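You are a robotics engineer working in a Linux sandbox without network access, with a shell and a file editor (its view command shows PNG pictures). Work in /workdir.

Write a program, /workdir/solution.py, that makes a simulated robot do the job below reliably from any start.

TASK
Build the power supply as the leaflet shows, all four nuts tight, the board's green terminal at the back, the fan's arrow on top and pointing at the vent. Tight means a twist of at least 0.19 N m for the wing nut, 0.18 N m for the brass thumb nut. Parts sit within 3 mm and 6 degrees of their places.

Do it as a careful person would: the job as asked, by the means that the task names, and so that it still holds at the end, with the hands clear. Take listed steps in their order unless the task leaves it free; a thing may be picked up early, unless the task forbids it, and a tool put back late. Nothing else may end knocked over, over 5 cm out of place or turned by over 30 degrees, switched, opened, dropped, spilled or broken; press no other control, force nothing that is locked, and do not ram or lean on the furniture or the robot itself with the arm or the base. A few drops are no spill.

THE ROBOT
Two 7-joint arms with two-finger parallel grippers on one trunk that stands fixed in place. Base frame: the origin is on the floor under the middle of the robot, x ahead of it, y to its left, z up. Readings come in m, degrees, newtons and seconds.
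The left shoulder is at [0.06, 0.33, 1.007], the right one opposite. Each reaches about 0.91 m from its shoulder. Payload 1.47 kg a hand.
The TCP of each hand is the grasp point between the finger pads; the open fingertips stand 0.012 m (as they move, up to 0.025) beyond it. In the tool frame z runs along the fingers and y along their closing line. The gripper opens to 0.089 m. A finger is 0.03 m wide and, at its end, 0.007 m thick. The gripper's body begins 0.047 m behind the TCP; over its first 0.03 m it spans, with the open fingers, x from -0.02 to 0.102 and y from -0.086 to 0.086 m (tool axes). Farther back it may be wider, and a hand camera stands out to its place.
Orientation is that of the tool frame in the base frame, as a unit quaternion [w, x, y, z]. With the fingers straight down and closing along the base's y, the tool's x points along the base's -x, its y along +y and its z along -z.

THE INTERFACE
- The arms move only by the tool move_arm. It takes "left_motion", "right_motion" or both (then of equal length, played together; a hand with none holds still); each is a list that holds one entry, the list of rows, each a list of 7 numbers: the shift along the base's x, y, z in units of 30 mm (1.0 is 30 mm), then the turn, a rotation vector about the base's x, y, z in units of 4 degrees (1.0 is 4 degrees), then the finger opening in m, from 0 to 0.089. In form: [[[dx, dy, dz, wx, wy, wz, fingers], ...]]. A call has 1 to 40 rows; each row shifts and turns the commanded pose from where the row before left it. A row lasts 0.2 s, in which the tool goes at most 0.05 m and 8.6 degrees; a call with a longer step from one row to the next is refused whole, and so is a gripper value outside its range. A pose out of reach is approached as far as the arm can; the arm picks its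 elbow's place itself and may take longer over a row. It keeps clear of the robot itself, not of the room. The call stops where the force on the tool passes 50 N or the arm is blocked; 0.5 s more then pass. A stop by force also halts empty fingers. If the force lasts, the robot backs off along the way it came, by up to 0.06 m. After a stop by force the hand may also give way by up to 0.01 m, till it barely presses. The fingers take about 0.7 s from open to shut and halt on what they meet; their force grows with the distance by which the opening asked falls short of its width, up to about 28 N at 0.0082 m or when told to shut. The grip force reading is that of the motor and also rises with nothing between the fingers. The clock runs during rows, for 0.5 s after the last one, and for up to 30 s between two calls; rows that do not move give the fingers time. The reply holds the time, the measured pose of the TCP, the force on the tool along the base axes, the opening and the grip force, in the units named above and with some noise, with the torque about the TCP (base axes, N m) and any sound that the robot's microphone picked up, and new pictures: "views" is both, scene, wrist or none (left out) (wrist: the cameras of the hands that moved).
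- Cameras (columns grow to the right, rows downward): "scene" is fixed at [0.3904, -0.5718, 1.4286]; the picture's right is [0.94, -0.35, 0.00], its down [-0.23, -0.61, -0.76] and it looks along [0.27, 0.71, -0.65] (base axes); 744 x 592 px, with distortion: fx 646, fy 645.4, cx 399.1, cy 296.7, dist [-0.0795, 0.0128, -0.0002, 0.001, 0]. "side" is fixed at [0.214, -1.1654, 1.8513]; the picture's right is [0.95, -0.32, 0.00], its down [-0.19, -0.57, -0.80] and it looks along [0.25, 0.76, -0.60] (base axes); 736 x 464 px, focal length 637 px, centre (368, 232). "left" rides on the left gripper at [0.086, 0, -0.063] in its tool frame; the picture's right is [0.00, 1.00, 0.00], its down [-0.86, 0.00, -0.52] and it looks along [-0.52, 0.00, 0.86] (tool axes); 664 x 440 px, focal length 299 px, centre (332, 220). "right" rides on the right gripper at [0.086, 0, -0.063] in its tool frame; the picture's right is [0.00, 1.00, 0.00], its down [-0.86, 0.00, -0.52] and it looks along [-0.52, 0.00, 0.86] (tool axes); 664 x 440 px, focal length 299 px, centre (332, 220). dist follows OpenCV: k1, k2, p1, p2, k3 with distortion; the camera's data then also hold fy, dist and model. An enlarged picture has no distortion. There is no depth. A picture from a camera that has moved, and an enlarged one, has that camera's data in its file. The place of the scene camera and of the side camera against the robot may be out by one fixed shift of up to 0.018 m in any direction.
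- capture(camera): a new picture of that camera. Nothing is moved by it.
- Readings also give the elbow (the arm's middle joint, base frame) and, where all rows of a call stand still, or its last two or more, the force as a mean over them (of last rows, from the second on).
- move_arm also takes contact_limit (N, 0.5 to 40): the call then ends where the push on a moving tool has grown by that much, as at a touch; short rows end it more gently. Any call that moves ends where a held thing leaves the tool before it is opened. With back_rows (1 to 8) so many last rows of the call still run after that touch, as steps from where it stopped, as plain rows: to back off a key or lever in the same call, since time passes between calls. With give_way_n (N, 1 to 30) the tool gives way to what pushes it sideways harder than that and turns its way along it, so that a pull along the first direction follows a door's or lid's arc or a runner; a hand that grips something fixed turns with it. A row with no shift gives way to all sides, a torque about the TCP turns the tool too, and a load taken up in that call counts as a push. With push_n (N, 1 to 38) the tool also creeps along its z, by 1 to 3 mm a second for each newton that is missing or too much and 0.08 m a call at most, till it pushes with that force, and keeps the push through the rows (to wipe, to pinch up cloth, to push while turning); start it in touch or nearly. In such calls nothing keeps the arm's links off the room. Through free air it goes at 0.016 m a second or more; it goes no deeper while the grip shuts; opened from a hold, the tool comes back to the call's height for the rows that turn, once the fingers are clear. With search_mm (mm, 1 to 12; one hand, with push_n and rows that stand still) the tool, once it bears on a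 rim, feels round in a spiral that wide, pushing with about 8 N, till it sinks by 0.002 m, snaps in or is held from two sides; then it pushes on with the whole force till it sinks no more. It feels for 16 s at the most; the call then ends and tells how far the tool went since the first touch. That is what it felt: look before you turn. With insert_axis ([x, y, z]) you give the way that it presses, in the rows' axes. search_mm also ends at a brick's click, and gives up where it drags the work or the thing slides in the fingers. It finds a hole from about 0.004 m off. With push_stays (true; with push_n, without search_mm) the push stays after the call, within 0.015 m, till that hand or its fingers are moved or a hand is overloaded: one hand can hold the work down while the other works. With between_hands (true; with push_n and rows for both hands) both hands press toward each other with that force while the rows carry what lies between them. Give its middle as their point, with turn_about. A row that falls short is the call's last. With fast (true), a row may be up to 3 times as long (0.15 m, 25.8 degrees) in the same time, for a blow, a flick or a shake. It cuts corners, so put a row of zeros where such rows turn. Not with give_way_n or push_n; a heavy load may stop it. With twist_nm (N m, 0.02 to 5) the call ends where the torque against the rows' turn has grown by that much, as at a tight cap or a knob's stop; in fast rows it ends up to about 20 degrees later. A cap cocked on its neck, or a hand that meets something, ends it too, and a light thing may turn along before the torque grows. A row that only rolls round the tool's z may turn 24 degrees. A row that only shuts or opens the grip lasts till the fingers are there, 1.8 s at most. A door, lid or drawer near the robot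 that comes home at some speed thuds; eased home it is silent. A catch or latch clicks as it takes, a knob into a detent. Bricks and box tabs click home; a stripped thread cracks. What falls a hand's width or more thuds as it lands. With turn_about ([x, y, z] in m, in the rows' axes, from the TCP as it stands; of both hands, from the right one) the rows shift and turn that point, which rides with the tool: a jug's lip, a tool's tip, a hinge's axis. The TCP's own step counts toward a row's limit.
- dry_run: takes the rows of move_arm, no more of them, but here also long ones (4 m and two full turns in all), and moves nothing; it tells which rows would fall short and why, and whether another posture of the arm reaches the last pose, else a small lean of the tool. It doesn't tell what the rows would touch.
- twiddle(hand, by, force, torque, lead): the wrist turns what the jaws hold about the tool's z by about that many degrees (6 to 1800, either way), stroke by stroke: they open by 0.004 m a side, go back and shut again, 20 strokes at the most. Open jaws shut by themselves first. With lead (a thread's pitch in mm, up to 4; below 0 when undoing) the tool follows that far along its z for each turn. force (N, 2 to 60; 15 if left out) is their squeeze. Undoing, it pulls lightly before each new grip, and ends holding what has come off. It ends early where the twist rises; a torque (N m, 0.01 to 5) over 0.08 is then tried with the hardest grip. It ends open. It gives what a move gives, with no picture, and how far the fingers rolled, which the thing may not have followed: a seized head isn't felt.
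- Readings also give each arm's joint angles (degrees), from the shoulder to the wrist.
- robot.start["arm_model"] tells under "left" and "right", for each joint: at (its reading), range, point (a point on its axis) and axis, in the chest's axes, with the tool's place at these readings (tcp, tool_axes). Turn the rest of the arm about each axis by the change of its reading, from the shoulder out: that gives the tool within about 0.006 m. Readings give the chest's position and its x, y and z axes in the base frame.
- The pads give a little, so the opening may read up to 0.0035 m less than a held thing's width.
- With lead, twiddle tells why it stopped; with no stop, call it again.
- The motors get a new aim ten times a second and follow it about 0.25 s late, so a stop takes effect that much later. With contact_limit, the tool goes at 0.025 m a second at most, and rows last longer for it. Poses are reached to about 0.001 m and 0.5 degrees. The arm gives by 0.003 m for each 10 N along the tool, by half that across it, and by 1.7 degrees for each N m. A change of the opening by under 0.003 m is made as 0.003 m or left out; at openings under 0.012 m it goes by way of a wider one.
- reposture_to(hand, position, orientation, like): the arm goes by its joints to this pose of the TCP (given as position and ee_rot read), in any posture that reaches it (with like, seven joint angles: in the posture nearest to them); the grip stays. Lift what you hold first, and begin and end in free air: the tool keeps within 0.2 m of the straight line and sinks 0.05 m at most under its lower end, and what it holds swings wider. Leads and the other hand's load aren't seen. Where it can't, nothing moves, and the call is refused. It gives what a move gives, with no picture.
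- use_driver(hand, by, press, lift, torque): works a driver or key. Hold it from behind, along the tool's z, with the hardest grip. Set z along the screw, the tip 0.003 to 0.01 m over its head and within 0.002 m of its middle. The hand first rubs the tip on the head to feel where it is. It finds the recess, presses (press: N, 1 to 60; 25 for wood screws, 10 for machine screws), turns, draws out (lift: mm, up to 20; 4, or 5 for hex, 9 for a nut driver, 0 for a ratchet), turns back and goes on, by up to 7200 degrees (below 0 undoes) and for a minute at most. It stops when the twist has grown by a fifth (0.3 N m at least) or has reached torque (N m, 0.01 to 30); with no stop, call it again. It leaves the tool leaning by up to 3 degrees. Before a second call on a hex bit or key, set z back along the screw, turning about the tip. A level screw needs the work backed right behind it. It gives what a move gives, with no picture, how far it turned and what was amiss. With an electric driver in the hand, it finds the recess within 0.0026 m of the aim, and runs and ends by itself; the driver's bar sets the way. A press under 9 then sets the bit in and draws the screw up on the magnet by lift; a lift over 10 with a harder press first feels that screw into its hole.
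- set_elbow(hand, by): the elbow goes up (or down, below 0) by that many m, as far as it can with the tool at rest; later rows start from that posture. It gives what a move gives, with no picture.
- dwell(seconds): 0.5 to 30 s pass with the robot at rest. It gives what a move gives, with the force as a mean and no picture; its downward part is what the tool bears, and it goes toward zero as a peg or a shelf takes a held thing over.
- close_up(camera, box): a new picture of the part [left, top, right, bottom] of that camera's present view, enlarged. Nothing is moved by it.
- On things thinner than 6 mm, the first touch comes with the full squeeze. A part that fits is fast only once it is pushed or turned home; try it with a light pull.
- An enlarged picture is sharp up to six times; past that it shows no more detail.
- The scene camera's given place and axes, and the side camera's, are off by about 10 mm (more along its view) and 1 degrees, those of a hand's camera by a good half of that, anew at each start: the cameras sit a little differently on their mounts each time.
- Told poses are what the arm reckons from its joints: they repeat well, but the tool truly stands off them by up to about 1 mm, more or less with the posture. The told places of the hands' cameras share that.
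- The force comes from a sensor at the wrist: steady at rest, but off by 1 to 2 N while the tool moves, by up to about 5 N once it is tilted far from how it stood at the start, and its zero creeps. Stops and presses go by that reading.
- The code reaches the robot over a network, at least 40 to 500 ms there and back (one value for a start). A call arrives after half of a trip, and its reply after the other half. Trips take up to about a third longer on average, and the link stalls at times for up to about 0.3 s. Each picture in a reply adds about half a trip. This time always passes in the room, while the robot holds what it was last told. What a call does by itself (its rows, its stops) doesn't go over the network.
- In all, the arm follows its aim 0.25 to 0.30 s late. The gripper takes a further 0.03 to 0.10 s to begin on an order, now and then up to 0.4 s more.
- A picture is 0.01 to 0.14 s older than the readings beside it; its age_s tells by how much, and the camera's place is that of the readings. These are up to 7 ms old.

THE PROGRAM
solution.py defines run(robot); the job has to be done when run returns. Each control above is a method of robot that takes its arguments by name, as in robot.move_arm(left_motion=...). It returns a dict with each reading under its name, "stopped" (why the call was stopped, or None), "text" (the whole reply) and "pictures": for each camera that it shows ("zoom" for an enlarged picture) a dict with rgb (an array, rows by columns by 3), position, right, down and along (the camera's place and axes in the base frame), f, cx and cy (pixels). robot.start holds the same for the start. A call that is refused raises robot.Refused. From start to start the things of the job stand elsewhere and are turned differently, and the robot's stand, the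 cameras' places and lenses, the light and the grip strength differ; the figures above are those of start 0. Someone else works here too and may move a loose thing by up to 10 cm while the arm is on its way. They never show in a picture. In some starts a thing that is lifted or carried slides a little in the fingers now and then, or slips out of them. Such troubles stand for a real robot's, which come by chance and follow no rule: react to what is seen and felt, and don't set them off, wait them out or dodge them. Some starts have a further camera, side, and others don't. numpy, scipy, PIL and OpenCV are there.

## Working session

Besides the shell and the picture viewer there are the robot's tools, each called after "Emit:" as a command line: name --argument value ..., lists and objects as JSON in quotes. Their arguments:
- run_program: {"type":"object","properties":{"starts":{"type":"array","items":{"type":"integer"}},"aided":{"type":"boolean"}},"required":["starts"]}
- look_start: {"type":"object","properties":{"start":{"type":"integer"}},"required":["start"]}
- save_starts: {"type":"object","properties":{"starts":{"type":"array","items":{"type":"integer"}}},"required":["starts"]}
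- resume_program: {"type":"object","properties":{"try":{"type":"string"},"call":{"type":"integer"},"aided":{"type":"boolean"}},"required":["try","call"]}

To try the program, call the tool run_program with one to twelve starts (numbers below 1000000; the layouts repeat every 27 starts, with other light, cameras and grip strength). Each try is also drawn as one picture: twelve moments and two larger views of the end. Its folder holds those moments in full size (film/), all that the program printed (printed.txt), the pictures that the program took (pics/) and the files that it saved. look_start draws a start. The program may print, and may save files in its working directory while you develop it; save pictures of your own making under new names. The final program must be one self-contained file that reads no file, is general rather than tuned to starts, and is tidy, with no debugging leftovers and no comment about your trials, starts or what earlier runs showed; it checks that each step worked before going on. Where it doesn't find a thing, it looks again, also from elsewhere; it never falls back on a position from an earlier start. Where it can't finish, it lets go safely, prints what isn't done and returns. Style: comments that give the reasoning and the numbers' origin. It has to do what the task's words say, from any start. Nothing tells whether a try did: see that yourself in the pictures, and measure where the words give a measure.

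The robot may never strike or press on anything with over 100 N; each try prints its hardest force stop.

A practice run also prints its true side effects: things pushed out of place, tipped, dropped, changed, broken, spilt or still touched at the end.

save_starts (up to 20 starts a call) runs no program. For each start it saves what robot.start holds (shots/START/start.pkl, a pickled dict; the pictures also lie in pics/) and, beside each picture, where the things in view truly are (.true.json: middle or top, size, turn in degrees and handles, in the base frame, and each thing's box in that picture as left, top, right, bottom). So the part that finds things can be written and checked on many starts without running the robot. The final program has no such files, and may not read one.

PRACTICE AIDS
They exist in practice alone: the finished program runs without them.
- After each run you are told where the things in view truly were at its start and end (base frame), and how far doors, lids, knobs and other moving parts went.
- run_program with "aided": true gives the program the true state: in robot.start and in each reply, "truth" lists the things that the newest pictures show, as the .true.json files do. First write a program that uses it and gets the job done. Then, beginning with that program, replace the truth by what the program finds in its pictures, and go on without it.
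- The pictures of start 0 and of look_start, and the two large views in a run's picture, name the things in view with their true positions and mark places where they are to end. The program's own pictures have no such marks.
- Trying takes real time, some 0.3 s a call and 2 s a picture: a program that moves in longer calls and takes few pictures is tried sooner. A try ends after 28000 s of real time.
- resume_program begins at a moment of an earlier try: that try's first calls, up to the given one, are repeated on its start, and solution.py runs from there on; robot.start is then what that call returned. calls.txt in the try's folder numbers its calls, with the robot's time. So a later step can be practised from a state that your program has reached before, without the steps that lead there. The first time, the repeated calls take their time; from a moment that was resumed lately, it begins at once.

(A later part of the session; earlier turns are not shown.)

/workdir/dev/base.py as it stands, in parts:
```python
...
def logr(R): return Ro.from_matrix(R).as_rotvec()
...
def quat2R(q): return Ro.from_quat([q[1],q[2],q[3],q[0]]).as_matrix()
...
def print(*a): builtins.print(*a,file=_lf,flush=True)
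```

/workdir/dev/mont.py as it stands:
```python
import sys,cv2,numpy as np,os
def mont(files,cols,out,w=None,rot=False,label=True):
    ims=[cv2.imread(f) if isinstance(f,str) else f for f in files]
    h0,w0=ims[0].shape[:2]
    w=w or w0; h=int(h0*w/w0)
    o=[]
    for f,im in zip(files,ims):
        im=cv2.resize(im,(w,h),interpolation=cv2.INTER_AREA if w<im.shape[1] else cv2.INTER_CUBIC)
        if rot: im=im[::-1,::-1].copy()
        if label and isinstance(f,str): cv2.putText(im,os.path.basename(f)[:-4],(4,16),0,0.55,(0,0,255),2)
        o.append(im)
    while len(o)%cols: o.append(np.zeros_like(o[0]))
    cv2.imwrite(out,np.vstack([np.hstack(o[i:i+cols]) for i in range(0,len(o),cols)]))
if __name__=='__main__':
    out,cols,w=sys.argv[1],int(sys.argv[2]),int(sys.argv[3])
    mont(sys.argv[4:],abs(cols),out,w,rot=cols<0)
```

View /tmp/b.png

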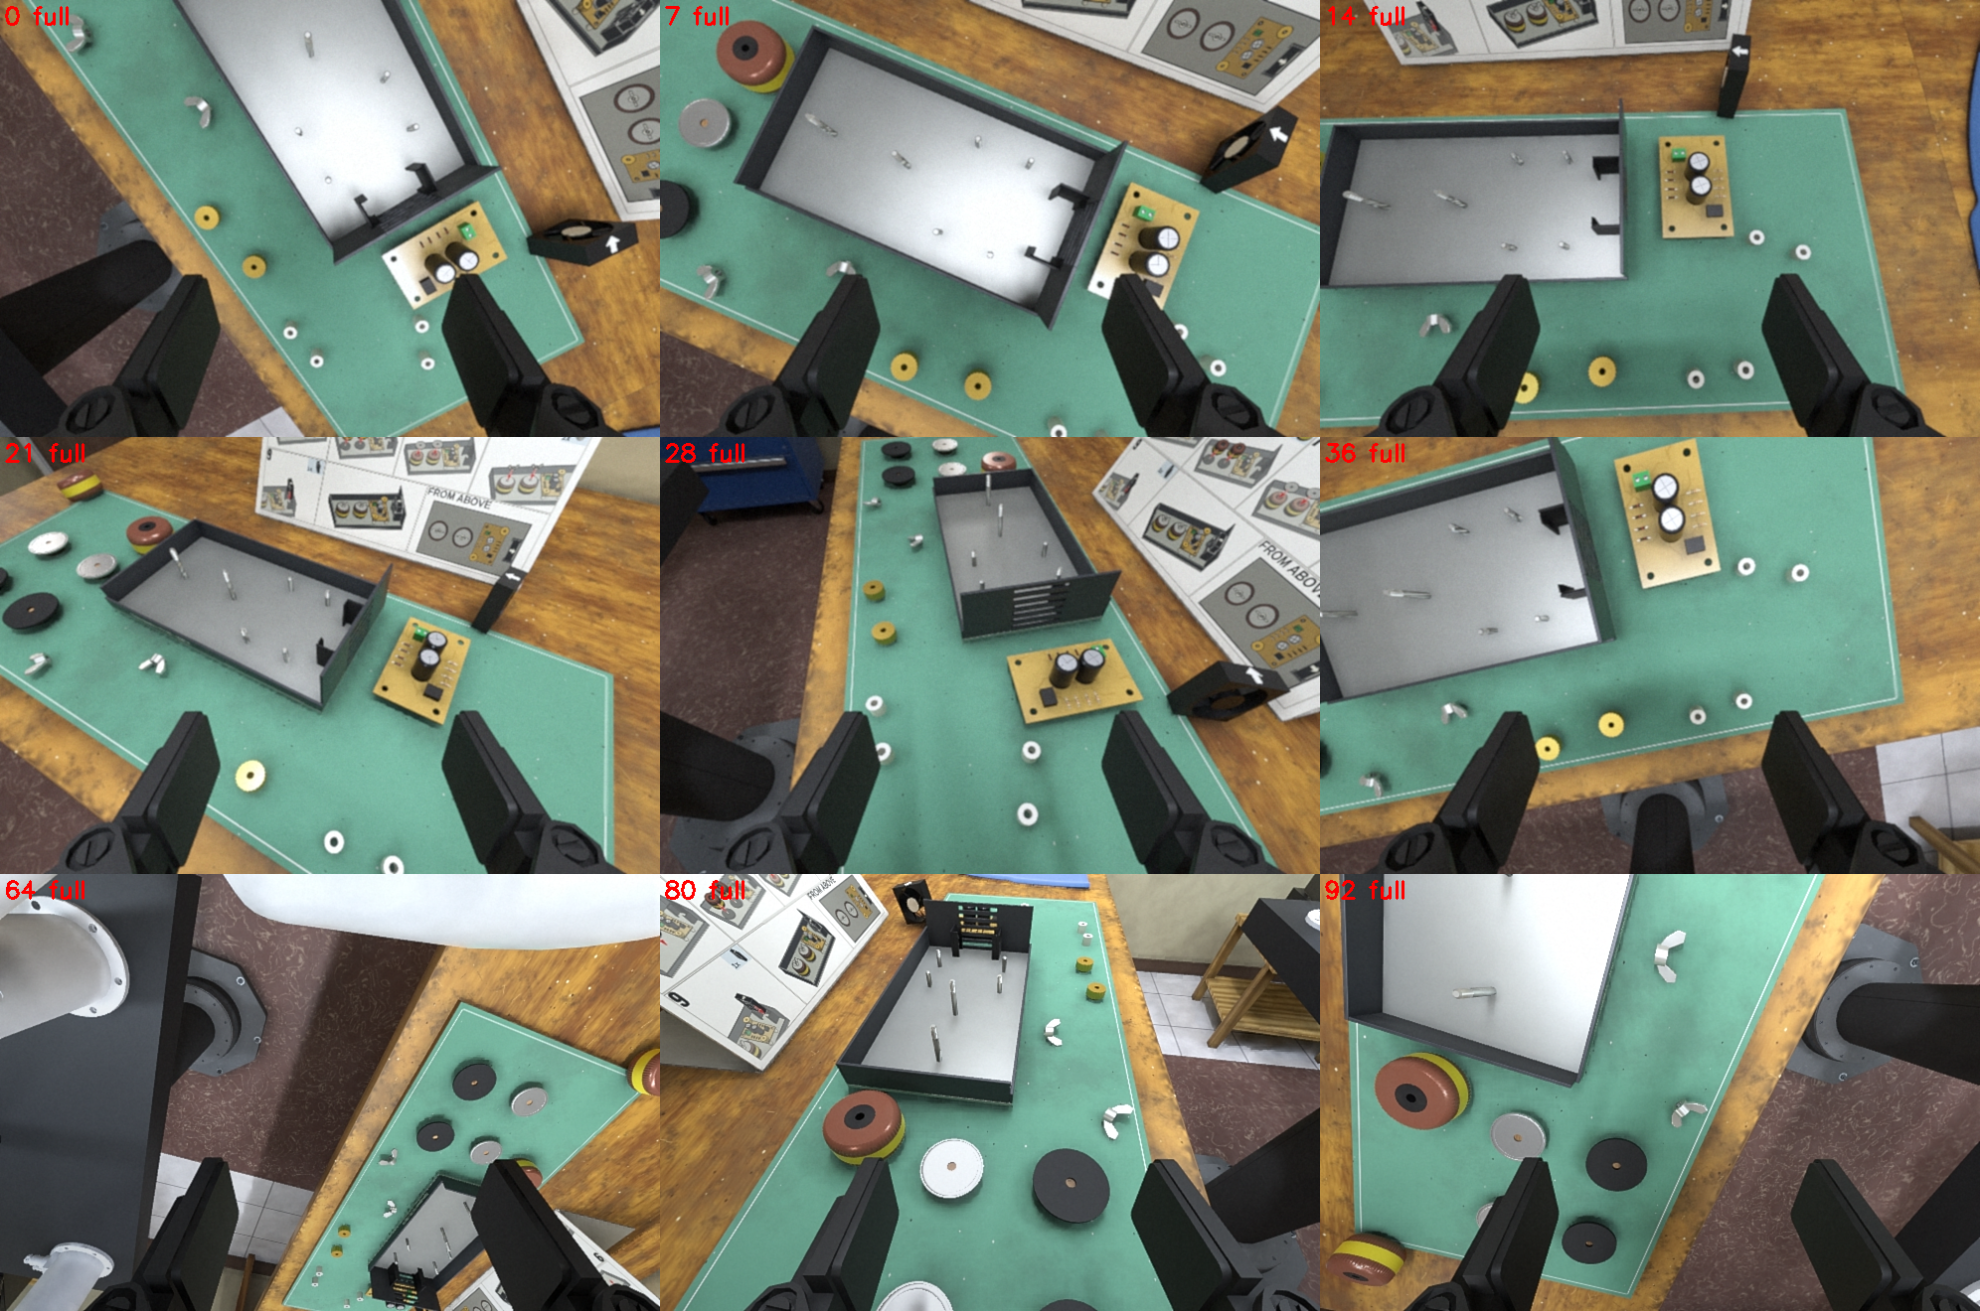

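View /tmp/a.png

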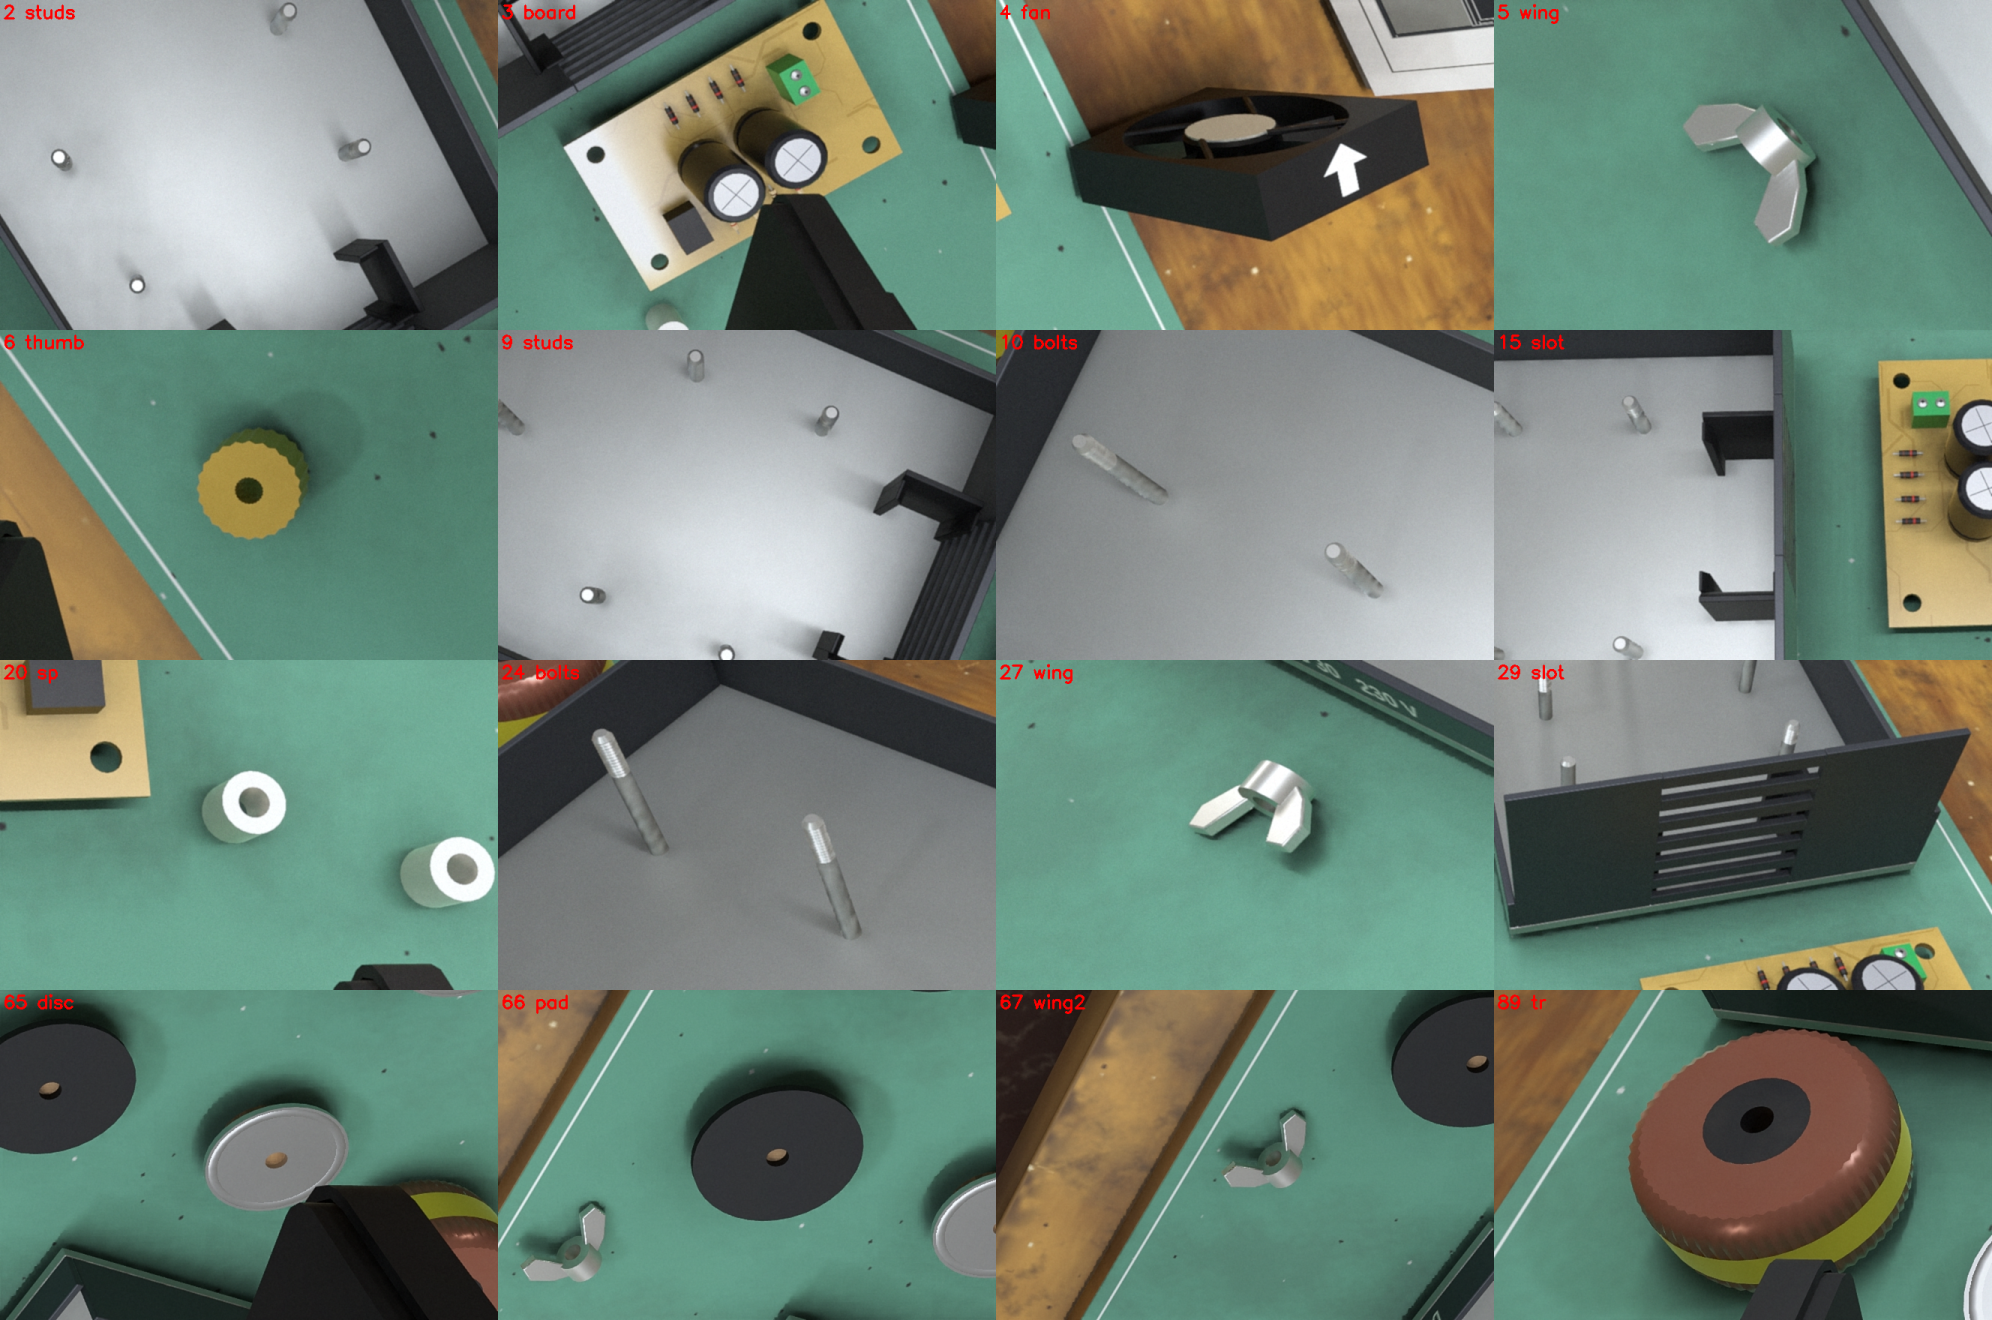

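```bash
cd /workdir/dev; df -h /workdir /tmp | cat; python - <<'E'
import pickle,numpy as np
from base import quat2R
import builtins
np.set_printoptions(precision=4,suppress=True,linewidth=150)
for i in (0,1,2,5,11,30,54):
    st=pickle.load(open(f'/workdir/shots/{i}/start.pkl','rb'))
    for h in('left','right'):
        p=st['pictures'][h]; R=quat2R(st[h+'_ee_rot'])
        print(i,h,R.T@(np.array(p['position'])-st[h+'_position']),R.T@p['along'],st[h+'_position'],st['chest position'])
print(st['arm_model']); print([k for k in st]); print({k:v for k,v in st['pictures']['left'].items() if k!='rgb'}); print(st['text'][:1500])
E
python mont.py /tmp/a.png 5 396 $(for i in 1 3 6 7 10 13 15 18 20 23 24 26 28 29 54; do ls /workdir/shots/$i/pics/*scene.png; done)
```

```text
Filesystem      Size  Used Avail Use% Mounted on
/dev/vda        252G  2.0G   80G   3% /
/dev/vda        252G  2.0G   80G   3% /
0 left [ 0.0868 -0.0008 -0.0644] [-0.5154  0.0001  0.857 ] [0.4151, 0.2055, 1.0499] [-0.0, -0.0, 1.007]
0 right [ 0.0859  0.0014 -0.0627] [-0.5162 -0.0007  0.8565] [0.3769, -0.1079, 1.1009] [-0.0, -0.0, 1.007]
1 left [ 0.0867 -0.0008 -0.0644] [-0.5182 -0.0016  0.8552] [0.4384, 0.1471, 1.0515] [-0.0, 0.0, 1.007]
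1 right [ 0.0856  0.0012 -0.0624] [-0.5177 -0.0012  0.8555] [0.5592, -0.3237, 1.0231] [-0.0, 0.0, 1.007]
2 left [ 0.0883 -0.0008 -0.0636] [-0.5173 -0.0019  0.8558] [0.4106, 0.2133, 1.0791] [0.0001, 0.0002, 1.007]
2 right [ 0.0869  0.0017 -0.0619] [-0.5179 -0.0024  0.8554] [0.4171, -0.2002, 1.0288] [0.0001, 0.0002, 1.007]
5 left [ 0.0866 -0.0008 -0.0643] [-0.5183  0.0028  0.8552] [0.404, 0.2252, 1.1058] [0.0, -0.0001, 1.0071]
5 right [ 0.086   0.0013 -0.0624] [-0.5174  0.002   0.8557] [0.3817, -0.0887, 1.0735] [0.0, -0.0001, 1.0071]
11 left [ 0.0866 -0.001  -0.0643] [-0.5167  0.      0.8562] [0.4159, 0.203, 1.0843] [-0.0001, 0.0001, 1.007]
11 right [ 0.086   0.0012 -0.0627] [-0.5174 -0.0001  0.8558] [0.452, -0.1009, 1.0056] [-0.0001, 0.0001, 1.007]
30 left [ 0.0869 -0.0009 -0.0644] [-0.5181  0.0012  0.8554] [0.3842, 0.258, 1.0787] [0.0001, 0.0002, 1.0071]
30 right [ 0.0859  0.0019 -0.0628] [-0.5185  0.0006  0.8551] [0.5137, -0.0513, 1.1033] [0.0001, 0.0002, 1.0071]
54 left [ 0.0856 -0.0006 -0.0621] [-0.517  -0.0016  0.856 ] [0.4224, 0.1895, 1.0759] [0.0001, -0.0002, 1.007]
54 right [ 0.0857  0.0014 -0.0624] [-0.5163 -0.0013  0.8565] [0.4363, -0.155, 1.0718] [0.0001, -0.0002, 1.007]
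{'left': {'at': [72.54, -24.8, -41.04, 116.37, -16.05, 83.04, -143.78], 'range': [[-175.0, 175.0], [-116.0, 118.0], [-175.0, 175.0], [-3.0, 181.0], [-175.0, 175.0], [-95.0, 178.0], [-175.0, 175.0]], 'point': [[0.06, 0.33, 0.0], [0.06, 0.33, 0.0], [0.0231, 0.4472, 0.266], [0.0668, 0.4233, 0.2826], [0.3611, 0.2345, 0.3155], [0.3611, 0.2345, 0.3155], [0.4225, 0.1895, 0.2186]], 'axis': [[0.0, 0.0, -1.0], [0.9539, 0.3001, 0.0], [0.1259, -0.4001, -0.9078], [0.5406, 0.7949, -0.2754], [-0.8011, 0.5864, 0.1198], [0.5905, 0.807, -0.0009], [-0.0007, 0.0016, 1.0]], 'slides': [False, False, False, False, False, False, False], 'tcp': [0.4226, 0.1893, 0.0688], 'tool_axes': [[-1.0, -0.0005, -0.0007], [-0.0005, 1.0, -0.0016], [0.0007, -0.0016, -1.0]]}, 'right': {'at': [65.29, -15.75, -34.87, 112.85, -9.1, 80.22, -147.06], 'range': [[-175.0, 175.0], [-116.0, 118.0], [-175.0, 175.0], [-3.0, 181.0], [-175.0, 175.0], [-95.0, 178.0], [-175.0, 175.0]], 'point': [[0.06, -0.33, 0.0], [0.06, -0.33, 0.0], [0.0267, -0.4023, 0.282], [0.0713, -0.3772, 0.2937], [0.372, -0.1966, 0.3114], [0.372, -0.1966, 0.3114], [0.4359, -0.1552, 0.2145]], 'axis': [[0.0, 0.0, 1.0], [-0.9084, 0.4181, 0.0], [-0.1135, -0.2466, 0.9624], [-0.5153, 0.8429, 0.1552], [0.8269, 0.5365, -0.1685], [-0.5444, 0.8388, -0.0006], [0.0015, 0.0002, -1.0]], 'slides': [False, False, False, False, False, False, False], 'tcp': [0.4361, -0.1552, 0.0647], 'tool_axes': [[-1.0, -0.0008, -0.0015], [-0.0008, 1.0, 0.0002], [0.0015, 0.0002, -1.0]]}}
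['stopped', 'text', 'time_s', 'left_position', 'left_ee_rot', 'left_ft_force', 'left_torque', 'left_gripper_width', 'left_gripper_force', 'left_joint angles', 'left_elbow', 'right_position', 'right_ee_rot', 'right_ft_force', 'right_torque', 'right_gripper_width', 'right_gripper_force', 'right_joint angles', 'right_elbow', 'chest position', 'chest axes', 'pictures', 'arm_model']
{'position': array([0.3368, 0.1889, 1.138 ]), 'right': array([ 0.0007,  1.    , -0.0022]), 'down': array([0.856 , 0.0005, 0.517 ]), 'along': array([ 0.517 , -0.0023, -0.856 ]), 'f': 299.0, 'cx': 332.0, 'cy': 220.0, 'age_s': 0.052}
time_s: 0.0
left_position: [0.4224, 0.1895, 1.0759]
left_ee_rot: [0.0, -0.001, 1.0, -0.001]
left_ft_force: [0.0, 0.0, 0.0]
left_torque: [0.0, 0.0, 0.0]
left_gripper_width: 0.0889
left_gripper_force: 0.1
left_joint angles: [72.5, -24.8, -41.0, 116.4, -16.1, 83.0, -143.8]
left_elbow: [0.067, 0.4228, 1.2902]
right_position: [0.4363, -0.155, 1.0718]
right_ee_rot: [0.001, -0.001, 1.0, 0.0]
right_ft_force: [0.0, 0.0, 0.0]
right_torque: [0.0, 0.0, 0.0]
right_gripper_width: 0.0889
right_gripper_force: 0.0
right_joint angles: [65.3, -15.8, -34.9, 112.9, -9.1, 80.2, -147.1]
right_elbow: [0.0721, -0.3769, 1.3011]
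chest position: [0.0001, -0.0002, 1.007]
chest axes: [[1.0, 0.0004, 0.0], [-0.0004, 1.0, 0.0], [0.0, 0.0, 1.0]]
```

View /tmp/a.png

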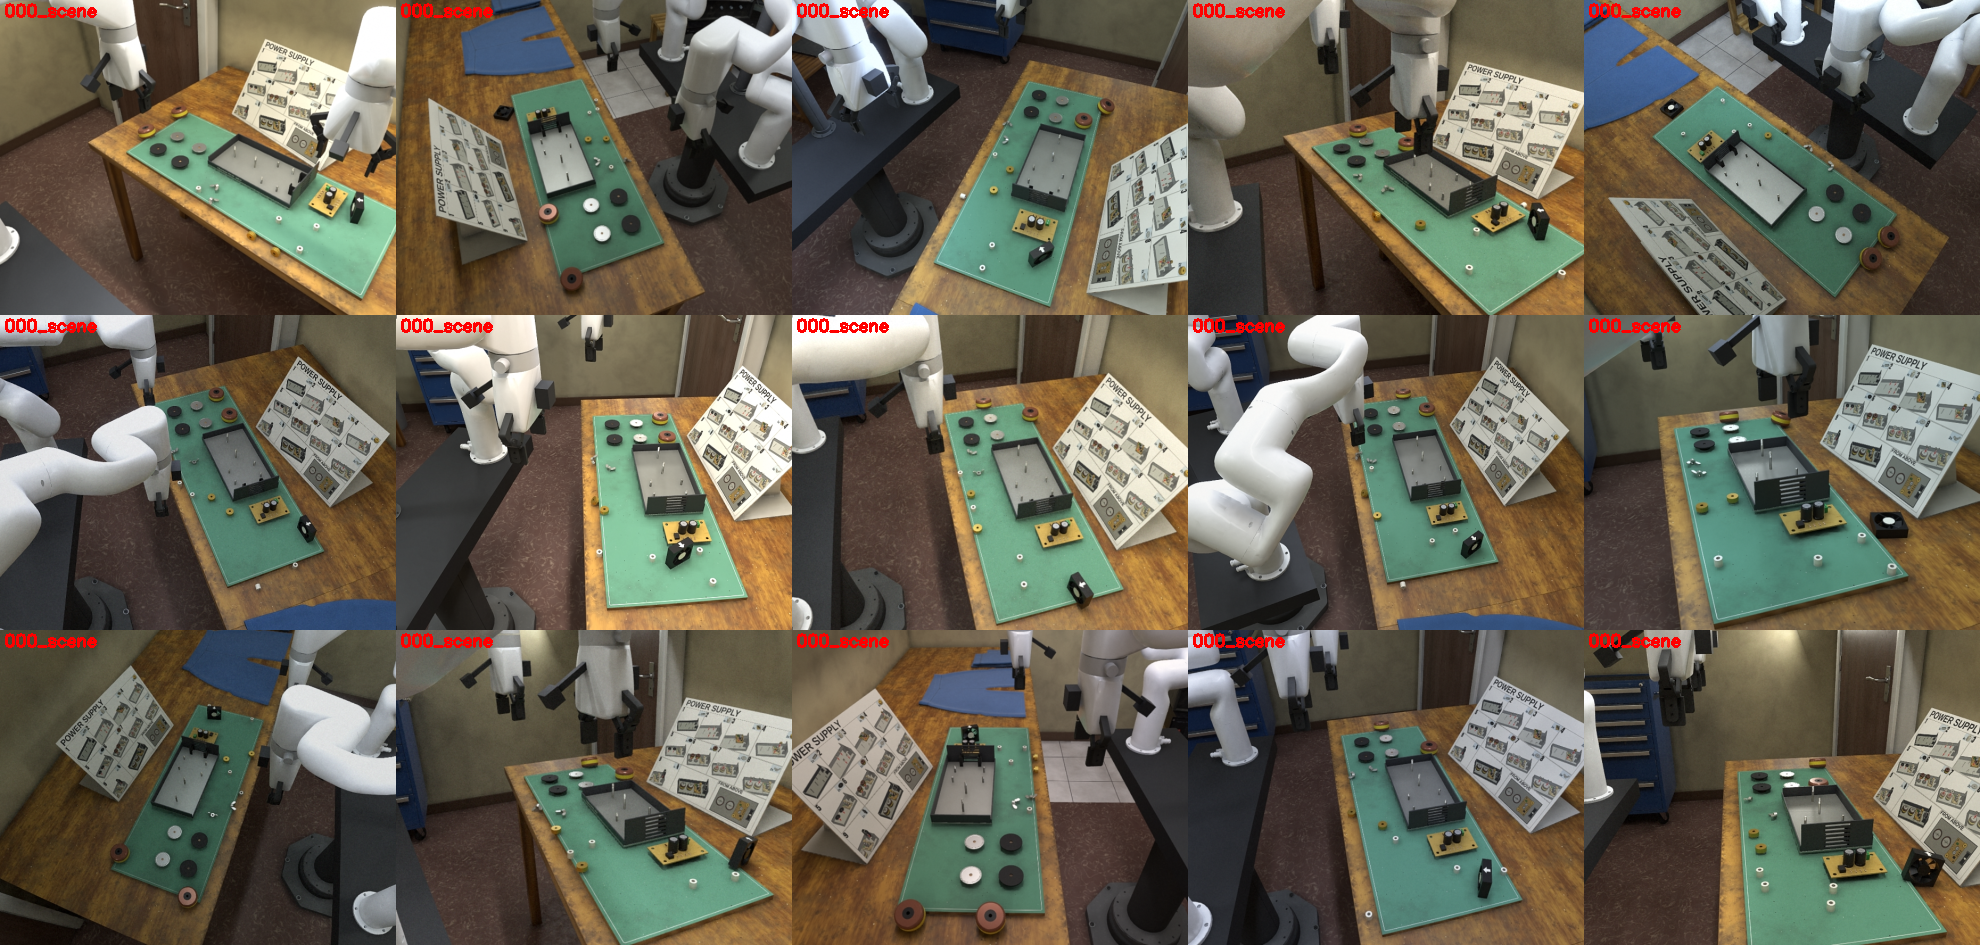

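```bash
cd /workdir/dev; python - <<'E'
import pickle,numpy as np
from base import quat2R,logr
np.set_printoptions(precision=2,suppress=True,linewidth=150)
L=pickle.load(open('/workdir/runs/006_start0/log.pkl','rb'))
M=np.array([[0,-0.8562,-0.5166],[1,0,0],[0,-0.5166,0.8562]])
for e in L:
    if e['tag']!='full': continue
    h=e['cam'];S=e['state'];p=e['pic'];R=quat2R(S[h+'_ee_rot'])
    C=np.c_[p['right'],p['down'],p['along']]
    print(h,1000*R.T@(p['position']-S[h+'_position']),1000*(p['position']-S[h+'_position']-R@[0.086,0,-0.063]),logr(R.T@C@M.T)*1000,p['age_s'],S[h+'_position'])
E
cat /workdir/start0/pics/000_left.json; ls /workdir/runs/006_start0 /workdir/runs/006_start0/pics | head -20; cat /workdir/solution.py | head -60
```

```text
right [ 85.63   1.45 -62.84] [ 1.11 -0.97 -0.28] [ 0.53 -0.61 -0.92] 0.025 [0.6487, -0.051, 0.9653]
right [ 85.74   1.48 -62.8 ] [ 0.53 -1.39 -0.31] [ 1.65 -1.89 -1.39] 0.053 [0.6518, -0.0231, 0.9387]
right [ 85.78   1.32 -62.52] [ 0.18 -1.32 -0.5 ] [ 0.51 -3.   -1.8 ] 0.034 [0.612, -0.0992, 0.9462]
right [ 85.85   1.29 -62.33] [ 1.11 -0.85 -0.42] [-1.04 -2.89 -0.35] 0.022 [0.5631, -0.1291, 0.9206]
right [ 85.89   1.36 -62.51] [ 1.41  0.15 -0.3 ] [-0.17 -0.9   1.54] 0.028 [0.6348, -0.2443, 0.9042]
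right [ 85.95   1.6  -62.75] [-0.26 -1.56 -0.35] [ 0.18 -2.6  -1.69] 0.031 [0.5991, -0.1131, 0.9417]
right [ 85.6    0.94 -62.15] [-0.21 -0.86 -1.  ] [-1.39 -3.53 -1.91] 0.022 [0.598, -0.1113, 0.9419]
right [ 85.38   0.8  -62.99] [-0.48 -0.89 -0.04] [ 0.34 -1.59 -2.32] 0.053 [0.5886, -0.0989, 0.8897]
right [ 85.99   1.48 -62.73] [ 0.5  -1.41 -0.11] [ 0.97 -1.45 -0.74] 0.048 [0.5236, -0.1474, 0.8915]
left [ 86.86  -0.92 -64.11] [-1.17  0.45  1.11] [ 0.59 -1.23 -1.04] 0.023 [0.361, 0.4113, 1.0497]
left [ 86.77  -0.96 -64.21] [-1.17  0.35  1.21] [ 0.4  -1.12 -0.95] 0.055 [0.361, 0.4114, 1.0496]
left [ 86.86  -0.92 -64.21] [-1.17  0.45  1.21] [ 0.4  -1.12 -0.95] 0.047 [0.361, 0.4113, 1.0496]
left [ 86.86  -0.92 -64.21] [-1.17  0.45  1.21] [ 0.4  -1.12 -0.95] 0.042 [0.361, 0.4113, 1.0496]
left [ 86.7   -0.52 -64.38] [0.34 1.13 1.13] [-0.01 -0.6  -1.84] 0.041 [0.6138, 0.3433, 0.8759]
left [ 87.4   -0.31 -64.87] [ 0.65 -0.89  2.08] [-0.76  1.11 -0.32] 0.031 [0.566, 0.1855, 0.9151]
left [ 86.88  -0.84 -64.78] [1.3  0.63 1.6 ] [-1.35 -1.18 -1.61] 0.03 [0.5952, 0.2435, 0.8645]
left [ 86.64  -0.89 -64.16] [-1.1   0.9   0.74] [ 0.46 -0.78  0.54] 0.036 [0.4729, 0.2492, 0.8455]
{"position": [0.3283, 0.2044, 1.1143], "right": [-0.0036, 1.0, 0.0002], "down": [0.857, 0.003, 0.5154], "along": [0.5154, 0.0022, -0.857], "f": 299.0, "cx": 332.0, "cy": 220.0, "age_s": 0.032}/workdir/runs/006_start0:
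calls.txt
film
film.png
log.pkl
log.txt
pics
printed.txt
solution.py

/workdir/runs/006_start0/pics:
000_left.json
000_left.png
000_right.json
000_right.png
000_scene.json
000_scene.png
000_side.json
000_side.png
005_right.json
import sys
sys.path.insert(0,'/workdir/dev')
from exp import *
def run(robot):
    g=X(robot); h='right'
    P=np.array([0.56,-0.2,0.86]); g.jump(h,P,tool(0,0))
    g.jump('left',[0.56,0.1,0.85],tool(-90,88))
    for psi,w in ((0,0.089),(90,0.089),(90,0.03),(0,0.03),(135,0.03)):
        g.jump(h,P,tool(psi,0)); g.mv(h,g.still(h,4,w))
        g.watch('left',P+[0,0,0.07],0.12,'w'); g.watch('left',P+[0,0,0.02],0.055,'z')
    g.jump('left',[0.45,0.35,0.98],tool(0,20))
    for h,P in (('right',[0.52,-0.2,0.82]),('left',[0.54,0.1,0.83])):
        g.jump(h,P,tool(10 if h=='right' else -10,10))
        for w in (0.089,0.05,0.016):
            g.mv(h,g.still(h,6,w))
            g.shot(h,[140,187,524,440],'f')
            g.shot(h,[270,230,394,312] if w<0.02 else [140,240,300,346],'fz')
        g.jump(h,np.array(P)+[0,0,0.15],tool(0,10))
    g.save()
```

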